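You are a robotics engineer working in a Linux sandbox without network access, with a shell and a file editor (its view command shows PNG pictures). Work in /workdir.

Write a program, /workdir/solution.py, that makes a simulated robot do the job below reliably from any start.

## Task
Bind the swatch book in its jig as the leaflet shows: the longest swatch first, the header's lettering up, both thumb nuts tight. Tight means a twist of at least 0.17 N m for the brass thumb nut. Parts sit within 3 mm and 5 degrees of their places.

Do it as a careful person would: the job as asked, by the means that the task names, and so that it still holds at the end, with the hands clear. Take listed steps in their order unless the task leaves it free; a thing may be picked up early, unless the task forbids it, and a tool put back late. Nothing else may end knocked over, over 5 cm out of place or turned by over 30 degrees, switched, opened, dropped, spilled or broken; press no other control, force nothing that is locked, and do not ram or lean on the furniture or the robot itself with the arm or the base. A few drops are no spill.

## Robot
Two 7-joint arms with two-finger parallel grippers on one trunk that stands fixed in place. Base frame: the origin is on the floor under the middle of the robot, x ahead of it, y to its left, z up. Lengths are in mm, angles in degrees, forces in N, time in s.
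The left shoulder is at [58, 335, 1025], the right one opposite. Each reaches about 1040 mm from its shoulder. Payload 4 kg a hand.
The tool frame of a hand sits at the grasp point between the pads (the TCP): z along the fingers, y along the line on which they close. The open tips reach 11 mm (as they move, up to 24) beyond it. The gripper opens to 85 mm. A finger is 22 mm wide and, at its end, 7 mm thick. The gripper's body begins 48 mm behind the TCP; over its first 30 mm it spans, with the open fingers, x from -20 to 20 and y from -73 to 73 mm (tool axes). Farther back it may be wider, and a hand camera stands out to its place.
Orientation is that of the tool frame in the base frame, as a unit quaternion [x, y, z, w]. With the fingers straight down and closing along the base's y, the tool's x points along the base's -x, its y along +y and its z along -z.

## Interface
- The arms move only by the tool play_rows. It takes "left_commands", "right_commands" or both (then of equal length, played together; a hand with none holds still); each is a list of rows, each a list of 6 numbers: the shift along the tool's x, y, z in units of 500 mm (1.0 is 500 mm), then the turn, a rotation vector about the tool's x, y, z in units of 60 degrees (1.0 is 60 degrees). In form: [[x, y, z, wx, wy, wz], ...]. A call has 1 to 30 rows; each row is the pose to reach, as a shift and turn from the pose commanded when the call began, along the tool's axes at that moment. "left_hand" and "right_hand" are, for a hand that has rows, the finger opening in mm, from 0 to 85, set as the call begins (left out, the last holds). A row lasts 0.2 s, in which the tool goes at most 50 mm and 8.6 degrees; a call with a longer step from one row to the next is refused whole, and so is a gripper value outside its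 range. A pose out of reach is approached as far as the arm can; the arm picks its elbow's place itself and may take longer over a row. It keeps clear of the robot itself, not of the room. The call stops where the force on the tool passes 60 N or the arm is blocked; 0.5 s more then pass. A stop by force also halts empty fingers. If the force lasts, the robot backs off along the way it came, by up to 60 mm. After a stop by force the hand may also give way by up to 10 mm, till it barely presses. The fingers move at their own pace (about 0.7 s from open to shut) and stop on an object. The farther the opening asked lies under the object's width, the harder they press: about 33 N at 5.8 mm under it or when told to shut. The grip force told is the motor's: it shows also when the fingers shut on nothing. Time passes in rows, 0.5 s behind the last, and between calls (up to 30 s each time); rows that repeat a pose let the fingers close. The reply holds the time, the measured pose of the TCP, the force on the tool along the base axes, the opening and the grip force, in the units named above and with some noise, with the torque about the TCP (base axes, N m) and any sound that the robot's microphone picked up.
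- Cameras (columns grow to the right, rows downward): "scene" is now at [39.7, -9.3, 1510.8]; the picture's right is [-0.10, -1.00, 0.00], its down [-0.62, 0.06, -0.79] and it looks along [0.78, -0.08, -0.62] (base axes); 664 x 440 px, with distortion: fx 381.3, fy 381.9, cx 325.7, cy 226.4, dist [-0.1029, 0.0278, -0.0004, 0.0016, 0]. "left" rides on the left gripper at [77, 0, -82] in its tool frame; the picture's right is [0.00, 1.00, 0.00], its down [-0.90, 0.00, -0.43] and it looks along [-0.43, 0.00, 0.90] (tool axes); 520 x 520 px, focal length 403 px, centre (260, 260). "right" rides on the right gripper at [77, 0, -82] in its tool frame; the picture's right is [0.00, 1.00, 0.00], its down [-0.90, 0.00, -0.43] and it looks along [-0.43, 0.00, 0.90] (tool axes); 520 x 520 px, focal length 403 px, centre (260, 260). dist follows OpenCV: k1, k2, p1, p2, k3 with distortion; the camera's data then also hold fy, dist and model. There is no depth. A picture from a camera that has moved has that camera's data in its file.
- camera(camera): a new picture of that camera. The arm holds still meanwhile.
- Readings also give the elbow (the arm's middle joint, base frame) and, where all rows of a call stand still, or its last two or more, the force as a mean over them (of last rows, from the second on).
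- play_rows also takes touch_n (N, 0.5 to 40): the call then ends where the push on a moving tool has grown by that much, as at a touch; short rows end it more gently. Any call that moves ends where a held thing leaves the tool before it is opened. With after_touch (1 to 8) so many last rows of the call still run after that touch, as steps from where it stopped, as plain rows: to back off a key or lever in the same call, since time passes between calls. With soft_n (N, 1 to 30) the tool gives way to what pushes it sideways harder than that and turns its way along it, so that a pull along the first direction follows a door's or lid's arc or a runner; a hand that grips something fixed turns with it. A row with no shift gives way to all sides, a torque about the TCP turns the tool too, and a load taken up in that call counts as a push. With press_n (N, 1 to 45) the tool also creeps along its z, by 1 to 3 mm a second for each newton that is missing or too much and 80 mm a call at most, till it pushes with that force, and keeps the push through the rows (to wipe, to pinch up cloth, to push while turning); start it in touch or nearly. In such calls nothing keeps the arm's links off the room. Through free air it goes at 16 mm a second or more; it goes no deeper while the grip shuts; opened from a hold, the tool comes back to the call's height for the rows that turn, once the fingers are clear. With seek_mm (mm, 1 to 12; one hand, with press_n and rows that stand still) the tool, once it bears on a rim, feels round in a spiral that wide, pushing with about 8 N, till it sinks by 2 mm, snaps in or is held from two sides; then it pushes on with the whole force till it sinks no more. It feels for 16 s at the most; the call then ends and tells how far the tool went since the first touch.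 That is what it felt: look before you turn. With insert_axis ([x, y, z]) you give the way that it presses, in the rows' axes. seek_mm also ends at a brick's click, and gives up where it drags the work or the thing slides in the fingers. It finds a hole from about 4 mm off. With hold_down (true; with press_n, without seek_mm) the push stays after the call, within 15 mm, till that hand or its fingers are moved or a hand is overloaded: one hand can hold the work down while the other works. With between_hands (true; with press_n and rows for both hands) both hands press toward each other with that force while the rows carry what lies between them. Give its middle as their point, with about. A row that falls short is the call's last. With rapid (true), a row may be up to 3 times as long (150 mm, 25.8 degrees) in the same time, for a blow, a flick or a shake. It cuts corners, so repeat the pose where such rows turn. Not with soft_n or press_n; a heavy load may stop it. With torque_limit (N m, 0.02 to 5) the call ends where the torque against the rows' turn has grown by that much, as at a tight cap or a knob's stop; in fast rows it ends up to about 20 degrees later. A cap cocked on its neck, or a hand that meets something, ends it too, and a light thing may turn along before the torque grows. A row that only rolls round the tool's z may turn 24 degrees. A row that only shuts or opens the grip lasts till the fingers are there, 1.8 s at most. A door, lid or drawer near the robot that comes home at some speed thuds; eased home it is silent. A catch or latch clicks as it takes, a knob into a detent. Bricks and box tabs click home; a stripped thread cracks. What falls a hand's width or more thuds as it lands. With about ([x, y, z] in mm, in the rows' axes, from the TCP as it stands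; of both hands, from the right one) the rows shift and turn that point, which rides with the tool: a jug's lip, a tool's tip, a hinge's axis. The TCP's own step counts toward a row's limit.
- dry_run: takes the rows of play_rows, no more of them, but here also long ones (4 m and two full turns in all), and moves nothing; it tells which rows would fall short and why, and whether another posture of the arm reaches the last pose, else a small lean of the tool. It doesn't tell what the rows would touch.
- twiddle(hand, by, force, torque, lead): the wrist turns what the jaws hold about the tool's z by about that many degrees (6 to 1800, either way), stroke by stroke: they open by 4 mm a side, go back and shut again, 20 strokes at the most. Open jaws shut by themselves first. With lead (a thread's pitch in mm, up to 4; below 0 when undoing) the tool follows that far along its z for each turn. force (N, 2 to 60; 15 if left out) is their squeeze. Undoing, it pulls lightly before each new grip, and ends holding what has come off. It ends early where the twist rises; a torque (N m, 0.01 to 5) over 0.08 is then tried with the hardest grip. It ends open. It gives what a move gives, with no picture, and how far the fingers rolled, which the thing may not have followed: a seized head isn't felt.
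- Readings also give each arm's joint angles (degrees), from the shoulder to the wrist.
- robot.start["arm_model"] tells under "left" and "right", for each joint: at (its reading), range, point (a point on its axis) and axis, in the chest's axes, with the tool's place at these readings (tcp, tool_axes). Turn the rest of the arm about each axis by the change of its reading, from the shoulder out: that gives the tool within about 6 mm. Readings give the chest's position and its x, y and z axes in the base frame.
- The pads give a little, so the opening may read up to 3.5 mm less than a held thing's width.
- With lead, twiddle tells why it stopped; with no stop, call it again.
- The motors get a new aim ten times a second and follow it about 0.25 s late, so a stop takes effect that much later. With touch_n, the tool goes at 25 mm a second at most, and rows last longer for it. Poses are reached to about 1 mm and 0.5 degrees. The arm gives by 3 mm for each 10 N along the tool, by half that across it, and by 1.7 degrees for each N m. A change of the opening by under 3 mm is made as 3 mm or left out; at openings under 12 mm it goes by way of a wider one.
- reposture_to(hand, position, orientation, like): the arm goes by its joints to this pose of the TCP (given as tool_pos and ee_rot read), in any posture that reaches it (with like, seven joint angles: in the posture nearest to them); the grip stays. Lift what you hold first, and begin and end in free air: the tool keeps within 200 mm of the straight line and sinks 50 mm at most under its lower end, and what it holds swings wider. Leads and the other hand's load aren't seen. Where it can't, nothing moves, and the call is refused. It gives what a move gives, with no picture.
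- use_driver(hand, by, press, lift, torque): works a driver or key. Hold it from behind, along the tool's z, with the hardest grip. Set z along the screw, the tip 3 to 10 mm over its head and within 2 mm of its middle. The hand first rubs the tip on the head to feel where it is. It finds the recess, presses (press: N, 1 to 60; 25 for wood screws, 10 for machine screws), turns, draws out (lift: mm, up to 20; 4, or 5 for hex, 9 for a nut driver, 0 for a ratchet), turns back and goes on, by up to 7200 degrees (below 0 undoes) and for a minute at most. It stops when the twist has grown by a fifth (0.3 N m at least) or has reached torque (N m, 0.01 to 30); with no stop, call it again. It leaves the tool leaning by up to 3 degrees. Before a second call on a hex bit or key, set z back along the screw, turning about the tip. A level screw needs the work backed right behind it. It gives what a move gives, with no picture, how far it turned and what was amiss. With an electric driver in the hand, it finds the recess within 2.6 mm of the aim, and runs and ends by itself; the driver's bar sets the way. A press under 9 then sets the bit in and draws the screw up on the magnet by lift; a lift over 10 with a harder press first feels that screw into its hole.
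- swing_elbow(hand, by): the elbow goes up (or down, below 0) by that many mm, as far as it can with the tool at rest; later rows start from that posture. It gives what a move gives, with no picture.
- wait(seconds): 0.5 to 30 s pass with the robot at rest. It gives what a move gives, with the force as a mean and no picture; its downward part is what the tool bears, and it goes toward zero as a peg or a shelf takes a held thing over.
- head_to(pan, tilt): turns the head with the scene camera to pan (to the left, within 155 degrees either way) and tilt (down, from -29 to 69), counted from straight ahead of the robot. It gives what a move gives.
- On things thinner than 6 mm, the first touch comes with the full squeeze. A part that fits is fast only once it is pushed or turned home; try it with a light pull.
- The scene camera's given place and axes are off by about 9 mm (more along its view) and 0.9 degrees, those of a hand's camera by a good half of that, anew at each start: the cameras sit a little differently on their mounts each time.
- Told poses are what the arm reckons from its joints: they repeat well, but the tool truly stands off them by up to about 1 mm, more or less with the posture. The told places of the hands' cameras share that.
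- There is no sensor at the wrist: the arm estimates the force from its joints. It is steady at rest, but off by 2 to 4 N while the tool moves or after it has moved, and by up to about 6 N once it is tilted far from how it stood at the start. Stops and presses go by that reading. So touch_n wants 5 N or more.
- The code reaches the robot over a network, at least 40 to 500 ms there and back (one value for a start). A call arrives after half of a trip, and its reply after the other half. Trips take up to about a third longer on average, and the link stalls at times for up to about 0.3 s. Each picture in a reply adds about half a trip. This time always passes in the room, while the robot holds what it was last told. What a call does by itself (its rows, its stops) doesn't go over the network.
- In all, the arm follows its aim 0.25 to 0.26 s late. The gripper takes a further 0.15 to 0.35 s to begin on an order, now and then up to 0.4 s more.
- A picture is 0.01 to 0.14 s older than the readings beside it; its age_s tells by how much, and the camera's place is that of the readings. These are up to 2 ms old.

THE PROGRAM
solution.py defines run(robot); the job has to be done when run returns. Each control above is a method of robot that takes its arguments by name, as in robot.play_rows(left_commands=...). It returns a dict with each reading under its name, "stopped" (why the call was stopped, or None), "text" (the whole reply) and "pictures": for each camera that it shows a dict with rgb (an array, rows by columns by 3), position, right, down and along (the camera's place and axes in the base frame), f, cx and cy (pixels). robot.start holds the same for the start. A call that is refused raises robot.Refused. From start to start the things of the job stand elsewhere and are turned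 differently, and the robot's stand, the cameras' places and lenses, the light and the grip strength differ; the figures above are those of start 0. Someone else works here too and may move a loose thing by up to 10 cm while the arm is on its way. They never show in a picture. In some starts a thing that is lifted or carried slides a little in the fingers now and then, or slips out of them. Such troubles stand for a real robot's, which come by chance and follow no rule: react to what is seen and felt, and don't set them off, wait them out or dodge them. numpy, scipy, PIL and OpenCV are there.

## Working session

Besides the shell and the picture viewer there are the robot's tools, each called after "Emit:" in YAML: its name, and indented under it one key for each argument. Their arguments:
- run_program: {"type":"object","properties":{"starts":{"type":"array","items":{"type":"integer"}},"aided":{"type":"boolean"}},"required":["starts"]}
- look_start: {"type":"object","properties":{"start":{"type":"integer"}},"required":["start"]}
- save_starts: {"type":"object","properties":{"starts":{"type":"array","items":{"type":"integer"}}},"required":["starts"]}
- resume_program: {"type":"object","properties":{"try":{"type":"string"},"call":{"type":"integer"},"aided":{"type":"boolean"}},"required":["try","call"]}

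Start 0 reads:
time: 0.0
left_tool_pos: [509.3, 275.7, 1017.6]
left_ee_rot: [0.002, 1.0, -0.001, 0.0]
left_contact_force: [0.1, 0.0, 0.0]
left_moment: [0.02, 0.01, 0.0]
left_width: 85.3
left_finger_force: 0.0
left_joint angles: [-24.6, 29.0, -50.0, 84.3, 22.3, 77.1, 153.4]
left_elbow: [237.9, 419.8, 1394.9]
right_tool_pos: [423.1, -634.8, 1042.3]
right_ee_rot: [0.0, 1.0, 0.0, 0.0]
right_contact_force: [0.0, 0.0, 0.0]
right_moment: [0.0, 0.01, 0.01]
right_width: 85.3
right_finger_force: 0.0
right_joint angles: [-28.2, 23.4, 18.5, 78.3, -7.4, 79.5, -133.3]
right_elbow: [206.1, -415.2, 1410.0]
chest position: [0.0, -0.0, 1024.8]
chest axes: [[1.0, 0.0, 0.0], [0.0, 1.0, 0.0], [0.0, 0.0, 1.0]]
head pan, tilt: [-5.6, 38.2]
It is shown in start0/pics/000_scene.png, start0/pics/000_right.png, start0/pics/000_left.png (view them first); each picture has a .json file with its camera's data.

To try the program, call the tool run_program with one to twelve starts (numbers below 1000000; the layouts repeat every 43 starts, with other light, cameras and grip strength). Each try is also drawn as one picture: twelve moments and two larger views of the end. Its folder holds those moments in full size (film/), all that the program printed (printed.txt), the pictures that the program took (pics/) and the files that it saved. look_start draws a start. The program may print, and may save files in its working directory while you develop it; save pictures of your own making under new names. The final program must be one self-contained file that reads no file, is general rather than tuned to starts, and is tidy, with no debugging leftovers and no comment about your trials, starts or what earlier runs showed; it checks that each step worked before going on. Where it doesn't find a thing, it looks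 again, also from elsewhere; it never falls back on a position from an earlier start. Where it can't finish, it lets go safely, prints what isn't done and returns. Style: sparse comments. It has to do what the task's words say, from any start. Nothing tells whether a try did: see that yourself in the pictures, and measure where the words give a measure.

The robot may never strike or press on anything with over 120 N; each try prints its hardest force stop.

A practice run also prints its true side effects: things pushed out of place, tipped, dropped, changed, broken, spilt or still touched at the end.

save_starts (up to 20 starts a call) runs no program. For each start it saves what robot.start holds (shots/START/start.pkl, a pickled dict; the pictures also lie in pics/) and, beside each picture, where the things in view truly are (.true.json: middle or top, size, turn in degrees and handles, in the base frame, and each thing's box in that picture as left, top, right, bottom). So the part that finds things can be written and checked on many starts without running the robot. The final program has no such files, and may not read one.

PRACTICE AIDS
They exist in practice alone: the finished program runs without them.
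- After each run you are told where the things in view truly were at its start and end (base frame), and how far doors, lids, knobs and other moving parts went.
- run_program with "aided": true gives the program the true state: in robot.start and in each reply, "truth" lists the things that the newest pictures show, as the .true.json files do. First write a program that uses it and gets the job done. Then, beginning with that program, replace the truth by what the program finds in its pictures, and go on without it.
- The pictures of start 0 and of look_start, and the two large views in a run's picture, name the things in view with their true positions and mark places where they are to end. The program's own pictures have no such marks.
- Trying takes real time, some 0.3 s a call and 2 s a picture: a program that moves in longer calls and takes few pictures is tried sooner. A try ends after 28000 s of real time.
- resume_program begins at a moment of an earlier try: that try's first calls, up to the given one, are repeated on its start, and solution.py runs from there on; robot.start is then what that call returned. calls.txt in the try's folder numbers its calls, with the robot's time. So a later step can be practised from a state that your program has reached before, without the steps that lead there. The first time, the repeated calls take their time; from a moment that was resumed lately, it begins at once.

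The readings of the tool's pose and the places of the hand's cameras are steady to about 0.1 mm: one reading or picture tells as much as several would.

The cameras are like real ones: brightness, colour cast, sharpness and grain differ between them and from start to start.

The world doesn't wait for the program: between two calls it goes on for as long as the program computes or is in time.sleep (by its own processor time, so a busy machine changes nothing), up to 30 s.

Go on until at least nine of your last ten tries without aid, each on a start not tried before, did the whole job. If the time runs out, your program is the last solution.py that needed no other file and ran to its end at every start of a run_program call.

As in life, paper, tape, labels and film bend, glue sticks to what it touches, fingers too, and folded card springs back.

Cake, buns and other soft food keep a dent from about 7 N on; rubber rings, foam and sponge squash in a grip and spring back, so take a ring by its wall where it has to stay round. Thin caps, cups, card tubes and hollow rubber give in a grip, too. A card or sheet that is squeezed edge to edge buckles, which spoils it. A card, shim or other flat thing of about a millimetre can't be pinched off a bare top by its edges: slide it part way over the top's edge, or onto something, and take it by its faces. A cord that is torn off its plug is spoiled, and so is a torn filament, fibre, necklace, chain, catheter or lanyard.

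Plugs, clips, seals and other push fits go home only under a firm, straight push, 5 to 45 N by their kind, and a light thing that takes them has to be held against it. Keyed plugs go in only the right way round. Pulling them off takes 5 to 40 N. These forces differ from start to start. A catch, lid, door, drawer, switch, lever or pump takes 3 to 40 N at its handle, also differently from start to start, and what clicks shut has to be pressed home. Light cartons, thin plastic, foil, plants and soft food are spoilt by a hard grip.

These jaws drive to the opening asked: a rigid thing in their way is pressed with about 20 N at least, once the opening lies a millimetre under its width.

```bash
cd /workdir; ls -laR . | head -50; cat start0/pics/*.json
```

```text
.:
total 16
drwxr-xr-x  4 agent agent 4096 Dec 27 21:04 .
drwxr-xr-x 22 root  root  4096 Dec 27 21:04 ..
drwxr-xr-x  2 agent agent 4096 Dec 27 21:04 pics
drwxr-xr-x  3 agent agent 4096 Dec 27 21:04 start0

./pics:
total 8
drwxr-xr-x 2 agent agent 4096 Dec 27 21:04 .
drwxr-xr-x 4 agent agent 4096 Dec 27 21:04 ..

./start0:
total 12
drwxr-xr-x 3 agent agent 4096 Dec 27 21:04 .
drwxr-xr-x 4 agent agent 4096 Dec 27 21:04 ..
drwxr-xr-x 2 agent agent 4096 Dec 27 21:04 pics

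./start0/pics:
total 1024
drwxr-xr-x 2 agent agent   4096 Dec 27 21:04 .
drwxr-xr-x 3 agent agent   4096 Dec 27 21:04 ..
-rw-r--r-- 1 agent agent    195 Jan  1  1970 000_left.json
-rw-r--r-- 1 agent agent 367603 Jan  1  1970 000_left.png
-rw-r--r-- 1 agent agent    195 Jan  1  1970 000_right.json
-rw-r--r-- 1 agent agent 275028 Jan  1  1970 000_right.png
-rw-r--r-- 1 agent agent    271 Jan  1  1970 000_scene.json
-rw-r--r-- 1 agent agent 378282 Jan  1  1970 000_scene.png
{"position": [431.6, 276.3, 1099.5], "right": [0.0025, 1.0, -0.0016], "down": [0.9026, -0.0015, 0.4305], "along": [0.4305, -0.0024, -0.9026], "f": 403.3, "cx": 260.0, "cy": 260.0, "age_s": 0.104}{"position": [345.9, -635.3, 1123.9], "right": [-0.0016, 1.0, -0.0001], "down": [0.9024, 0.0015, 0.4308], "along": [0.4308, 0.0006, -0.9024], "f": 403.3, "cx": 260.0, "cy": 260.0, "age_s": 0.135}{"position": [39.7, -9.3, 1510.8], "right": [-0.097, -0.9953, 0.0], "down": [-0.6158, 0.06, -0.7856], "along": [0.7819, -0.0762, -0.6187], "f": 381.3, "cx": 325.7, "cy": 226.4, "fy": 381.9, "dist": [-0.1029, 0.0278, -0.0004, 0.0016, 0], "model": "radial", "age_s": 0.121}
```

View /workdir/start0/pics/000_scene.png

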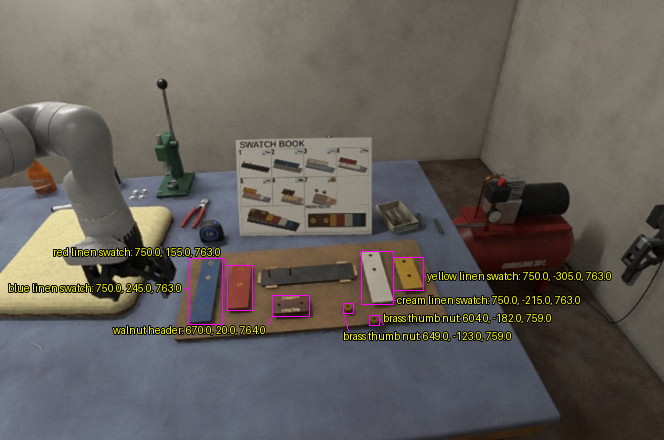

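View /workdir/start0/pics/000_right.png

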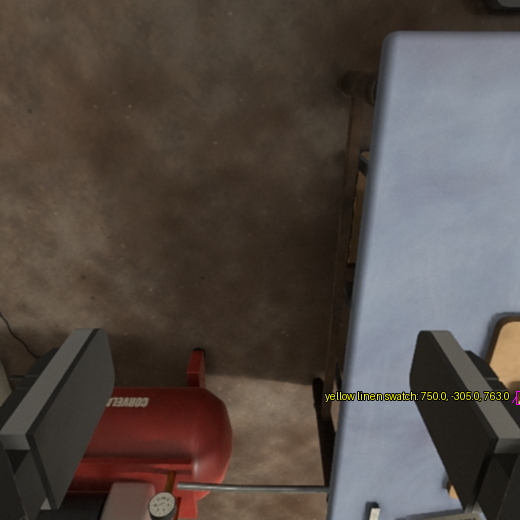

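View /workdir/start0/pics/000_left.png

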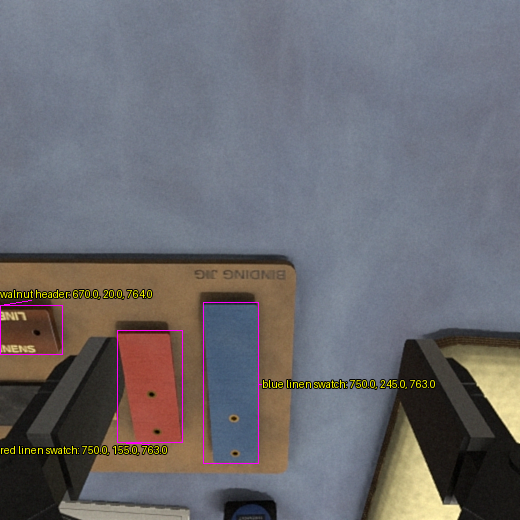

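```bash
cd /workdir; python3 -c "
from PIL import Image
im=Image.open('start0/pics/000_scene.png'); print(im.size)
im.crop((160,120,460,350)).resize((1500,1150),Image.LANCZOS).save('pics/a.png')
"; nproc; free -g; python3 -V; pip list 2>/dev/null
```

```text
(664, 440)
2
               total        used        free      shared  buff/cache   available
Mem:               3           0           3           0           0           3
Swap:              0           0           0
Python 3.13.15
```

View /workdir/pics/a.png

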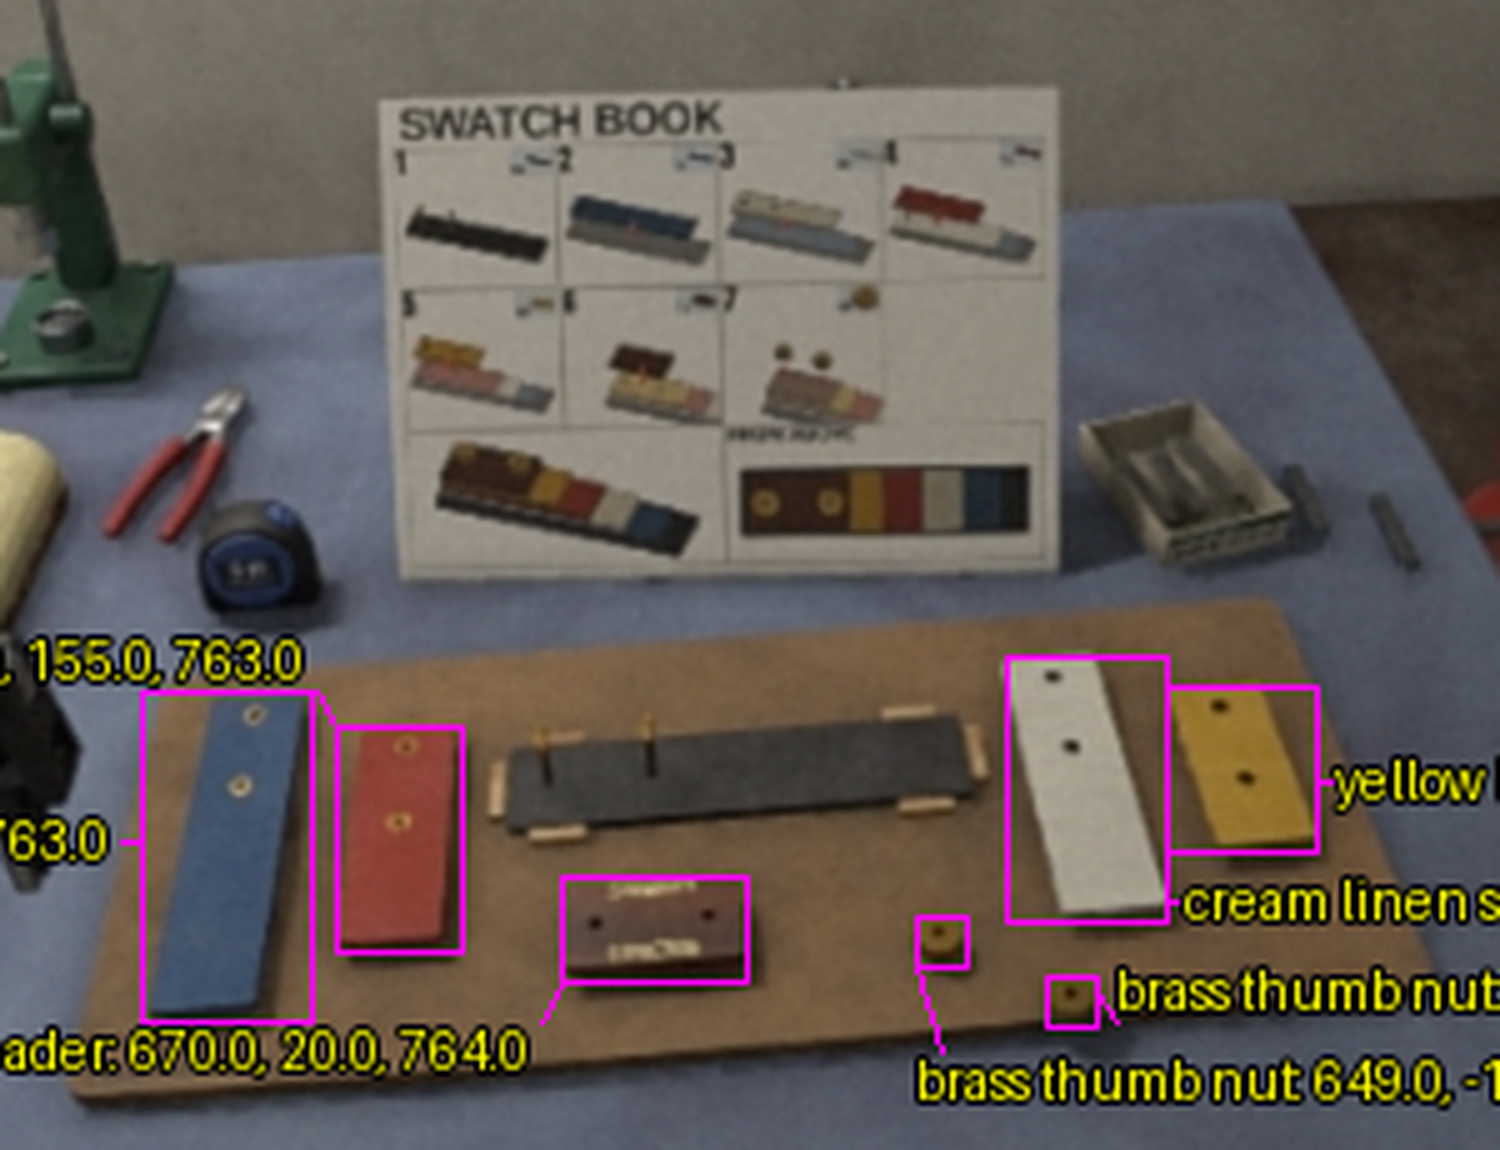

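Emit:
save_starts:
  starts: [0,1,2,3,4,5,6,7,8,9,10,11,12,13,14,15,16,17,18,19]

```text
shots/0: start.pkl, pics/000_scene.true.json, pics/000_right.true.json, pics/000_left.true.json
shots/1: start.pkl, pics/000_scene.true.json, pics/000_right.true.json, pics/000_left.true.json
shots/2: start.pkl, pics/000_scene.true.json, pics/000_right.true.json, pics/000_left.true.json
shots/3: start.pkl, pics/000_scene.true.json, pics/000_right.true.json, pics/000_left.true.json
shots/4: start.pkl, pics/000_scene.true.json, pics/000_right.true.json, pics/000_left.true.json
shots/5: start.pkl, pics/000_scene.true.json, pics/000_right.true.json, pics/000_left.true.json
shots/6: start.pkl, pics/000_scene.true.json, pics/000_right.true.json, pics/000_left.true.json
shots/7: start.pkl, pics/000_scene.true.json, pics/000_right.true.json, pics/000_left.true.json
shots/8: start.pkl, pics/000_scene.true.json, pics/000_right.true.json, pics/000_left.true.json
shots/9: start.pkl, pics/000_scene.true.json, pics/000_right.true.json, pics/000_left.true.json
shots/10: start.pkl, pics/000_scene.true.json, pics/000_right.true.json, pics/000_left.true.json
shots/11: start.pkl, pics/000_scene.true.json, pics/000_right.true.json, pics/000_left.true.json
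shots/12: start.pkl, pics/000_scene.true.json, pics/000_right.true.json, pics/000_left.true.json
shots/13: start.pkl, pics/000_scene.true.json, pics/000_right.true.json, pics/000_left.true.json
shots/14: start.pkl, pics/000_scene.true.json, pics/000_right.true.json, pics/000_left.true.json
shots/15: start.pkl, pics/000_scene.true.json, pics/000_right.true.json, pics/000_left.true.json
shots/16: start.pkl, pics/000_scene.true.json, pics/000_right.true.json, pics/000_left.true.json
shots/17: start.pkl, pics/000_scene.true.json, pics/000_right.true.json, pics/000_left.true.json
shots/18: start.pkl, pics/000_scene.true.json, pics/000_right.true.json, pics/000_left.true.json
shots/19: start.pkl, pics/000_scene.true.json, pics/000_right.true.json, pics/000_left.true.json
```

```bash
cd /workdir; ls -R shots/0; cat shots/0/pics/000_scene.true.json; python3 -c "
import pickle
s=pickle.load(open('shots/0/start.pkl','rb'))
for k,v in s.items():
    if k=='pictures':
        for c,p in v.items(): print(c,{a:(b if a!='rgb' else b.shape) for a,b in p.items()})
    else: print(k,v)
"
```

```text
shots/0:
pics
start.pkl

shots/0/pics:
000_left.json
000_left.png
000_left.true.json
000_right.json
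000_right.png
000_right.true.json
000_scene.json
000_scene.png
000_scene.true.json
{"time_s": 0.0, "things": [{"name": "blue linen swatch", "centre": [750.0, 245.0, 763.0], "size": [225.0, 54.0, 6.0], "yaw": -180.0, "tilt": 0, "foot_top_z": [760.0, 766.0], "box": [188, 258, 222, 324]}, {"name": "cream linen swatch", "centre": [750.0, -215.0, 763.0], "size": [190.0, 54.0, 6.0], "yaw": -180.0, "tilt": 0, "foot_top_z": [760.0, 766.0], "box": [361, 251, 393, 304]}, {"name": "red linen swatch", "centre": [750.0, 155.0, 763.0], "size": [155.0, 54.0, 6.0], "yaw": -180.0, "tilt": 0, "foot_top_z": [760.0, 766.0], "box": [227, 265, 252, 310]}, {"name": "yellow linen swatch", "centre": [750.0, -305.0, 763.0], "size": [120.0, 54.0, 6.0], "yaw": -180.0, "tilt": 0, "foot_top_z": [760.0, 766.0], "box": [393, 257, 423, 290]}, {"name": "walnut header", "centre": [670.0, 20.0, 764.0], "size": [91.0, 54.0, 9.0], "yaw": -90.0, "tilt": 0, "foot_top_z": [760.0, 769.0], "box": [272, 295, 309, 316]}, {"name": "brass thumb nut", "centre": [649.0, -123.0, 759.0], "size": [25.0, 25.0, 14.0], "yaw": -144.0, "tilt": 0, "foot_top_z": [752.0, 766.0], "box": [343, 303, 353, 313]}, {"name": "brass thumb nut", "centre": [604.0, -182.0, 759.0], "size": [25.0, 25.0, 14.0], "yaw": 3.0, "tilt": 0, "foot_top_z": [752.0, 766.0], "box": [369, 315, 379, 325]}]}stopped None
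text time: 0.0
left_tool_pos: [509.3, 275.7, 1017.6]
left_ee_rot: [0.002, 1.0, -0.001, 0.0]
left_contact_force: [0.1, 0.0, 0.0]
left_moment: [0.02, 0.01, 0.0]
left_width: 85.3
left_finger_force: 0.0
left_joint angles: [-24.6, 29.0, -50.0, 84.3, 22.3, 77.1, 153.4]
left_elbow: [237.9, 419.8, 1394.9]
right_tool_pos: [423.1, -634.8, 1042.3]
right_ee_rot: [0.0, 1.0, 0.0, 0.0]
right_contact_force: [0.0, 0.0, 0.0]
right_moment: [0.0, 0.01, 0.01]
right_width: 85.3
right_finger_force: 0.0
right_joint angles: [-28.2, 23.4, 18.5, 78.3, -7.4, 79.5, -133.3]
right_elbow: [206.1, -415.2, 1410.0]
chest position: [0.0, -0.0, 1024.8]
chest axes: [[1.0, 0.0, 0.0], [0.0, 1.0, 0.0], [0.0, 0.0, 1.0]]
head pan, tilt: [-5.6, 38.2]
time 0.0
left_tool_pos [509.3, 275.7, 1017.6]
left_ee_rot [0.002, 1.0, -0.001, 0.0]
left_contact_force [0.1, 0.0, 0.0]
left_moment [0.02, 0.01, 0.0]
left_width 85.3
left_finger_force 0.0
left_joint angles [-24.6, 29.0, -50.0, 84.3, 22.3, 77.1, 153.4]
left_elbow [237.9, 419.8, 1394.9]
right_tool_pos [423.1, -634.8, 1042.3]
right_ee_rot [0.0, 1.0, 0.0, 0.0]
right_contact_force [0.0, 0.0, 0.0]
right_moment [0.0, 0.01, 0.01]
right_width 85.3
right_finger_force 0.0
right_joint angles [-28.2, 23.4, 18.5, 78.3, -7.4, 79.5, -133.3]
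right_elbow [206.1, -415.2, 1410.0]
chest position [0.0, -0.0, 1024.8]
chest axes [[1.0, 0.0, 0.0], [0.0, 1.0, 0.0], [0.0, 0.0, 1.0]]
head pan, tilt [-5.6, 38.2]
scene {'position': array([  39.7,   -9.3, 1510.8]), 'right': array([-0.097 , -0.9953,  0.    ]), 'down': array([-0.6158,  0.06  , -0.7856]), 'along': array([ 0.7819, -0.0762, -0.6187]), 'f': 381.3, 'cx': 325.7, 'cy': 226.4, 'fy': 381.9, 'dist': array([-0.1029,  0.0278, -0.0004,  0.0016,  0.    ]), 'model': 'radial', 'age_s': 0.121, 'rgb': (440, 664, 3)}
right {'position': array([ 345.9, -635.3, 1123.9]), 'right': array([-1.6e-03,  1.0e+00, -1.0e-04]), 'down': array([0.9024, 0.0015, 0.4308]), 'along': array([ 4.308e-01,  6.000e-04, -9.024e-01]), 'f': 403.3, 'cx': 260.0, 'cy': 260.0, 'age_s': 0.135, 'rgb': (520, 520, 3)}
left {'position': array([ 431.6,  276.3, 1099.5]), 'right': array([ 0.0025,  1.    , -0.0016]), 'down': array([ 0.9026, -0.0015,  0.4305]), 'along': array([ 0.4305, -0.0024, -0.9026]), 'f': 403.3, 'cx': 260.0, 'cy': 260.0, 'age_s': 0.104, 'rgb': (520, 520, 3)}
arm_model {'left': {'at': [-24.61, 29.02, -49.99, 84.28, 22.33, 77.1, 153.37], 'range': [[-175.0, 175.0], [-126.0, 126.0], [-175.0, 175.0], [2.0, 145.0], [-175.0, 175.0], [-117.0, 117.0], [-175.0, 175.0]], 'point': [[60.0, 330.0, -128.4], [57.8, 334.9, 0.0], [147.9, 383.2, 184.0], [238.5, 420.2, 370.3], [417.6, 323.0, 326.2], [509.7, 276.3, 302.5], [509.5, 275.9, 135.1]], 'axis': [[0.0, 0.0, -1.0], [-0.4164, 0.9092, 0.0], [0.441, 0.202, 0.8745], [0.3412, 0.8635, -0.3715], [0.8699, -0.4398, -0.2232], [0.4509, 0.8926, -0.0012], [-0.0006, -0.0011, -1.0]], 'slides': [False, False, False, False, False, False, False], 'tcp': [509.5, 275.8, -7.0], 'tool_axes': [[-1.0, 0.003, 0.0005], [0.003, 1.0, -0.0011], [-0.0006, -0.0011, -1.0]]}, 'right': {'at':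 [-28.21, 23.39, 18.54, 78.33, -7.39, 79.48, -133.29], 'range': [[-175.0, 175.0], [-126.0, 126.0], [-175.0, 175.0], [2.0, 145.0], [-175.0, 175.0], [-117.0, 117.0], [-175.0, 175.0]], 'point': [[60.0, -330.0, -128.4], [57.5, -334.7, 0.0], [128.1, -379.8, 193.1], [206.2, -414.9, 385.4], [351.3, -559.5, 346.4], [422.9, -635.1, 327.0], [423.0, -634.9, 159.6]], 'axis': [[0.0, 0.0, 1.0], [0.4726, 0.8813, 0.0], [-0.3499, 0.1877, -0.9178], [0.7053, 0.6976, -0.1262], [-0.6746, 0.7151, 0.183], [0.7275, 0.6862, 0.0003], [0.0001, -0.0005, 1.0]], 'slides': [False, False, False, False, False, False, False], 'tcp': [423.0, -634.9, 17.5], 'tool_axes': [[-1.0, -0.0006, 0.0001], [-0.0006, 1.0, 0.0005], [-0.0001, 0.0005, -1.0]]}}
```

```bash
cd /workdir; python3 -c "
from PIL import Image
import pickle
for n,rng in enumerate([range(0,6),range(6,12),range(12,18)]):
    W=Image.new('RGB',(664*3,440*2))
    for j,i in enumerate(rng):
        s=pickle.load(open(f'shots/{i}/start.pkl','rb'))
        W.paste(Image.fromarray(s['pictures']['scene']['rgb']),(664*(j%3),440*(j//3)))
    W.save(f'pics/m{n}.png')
"
```

```text
(no output)
```

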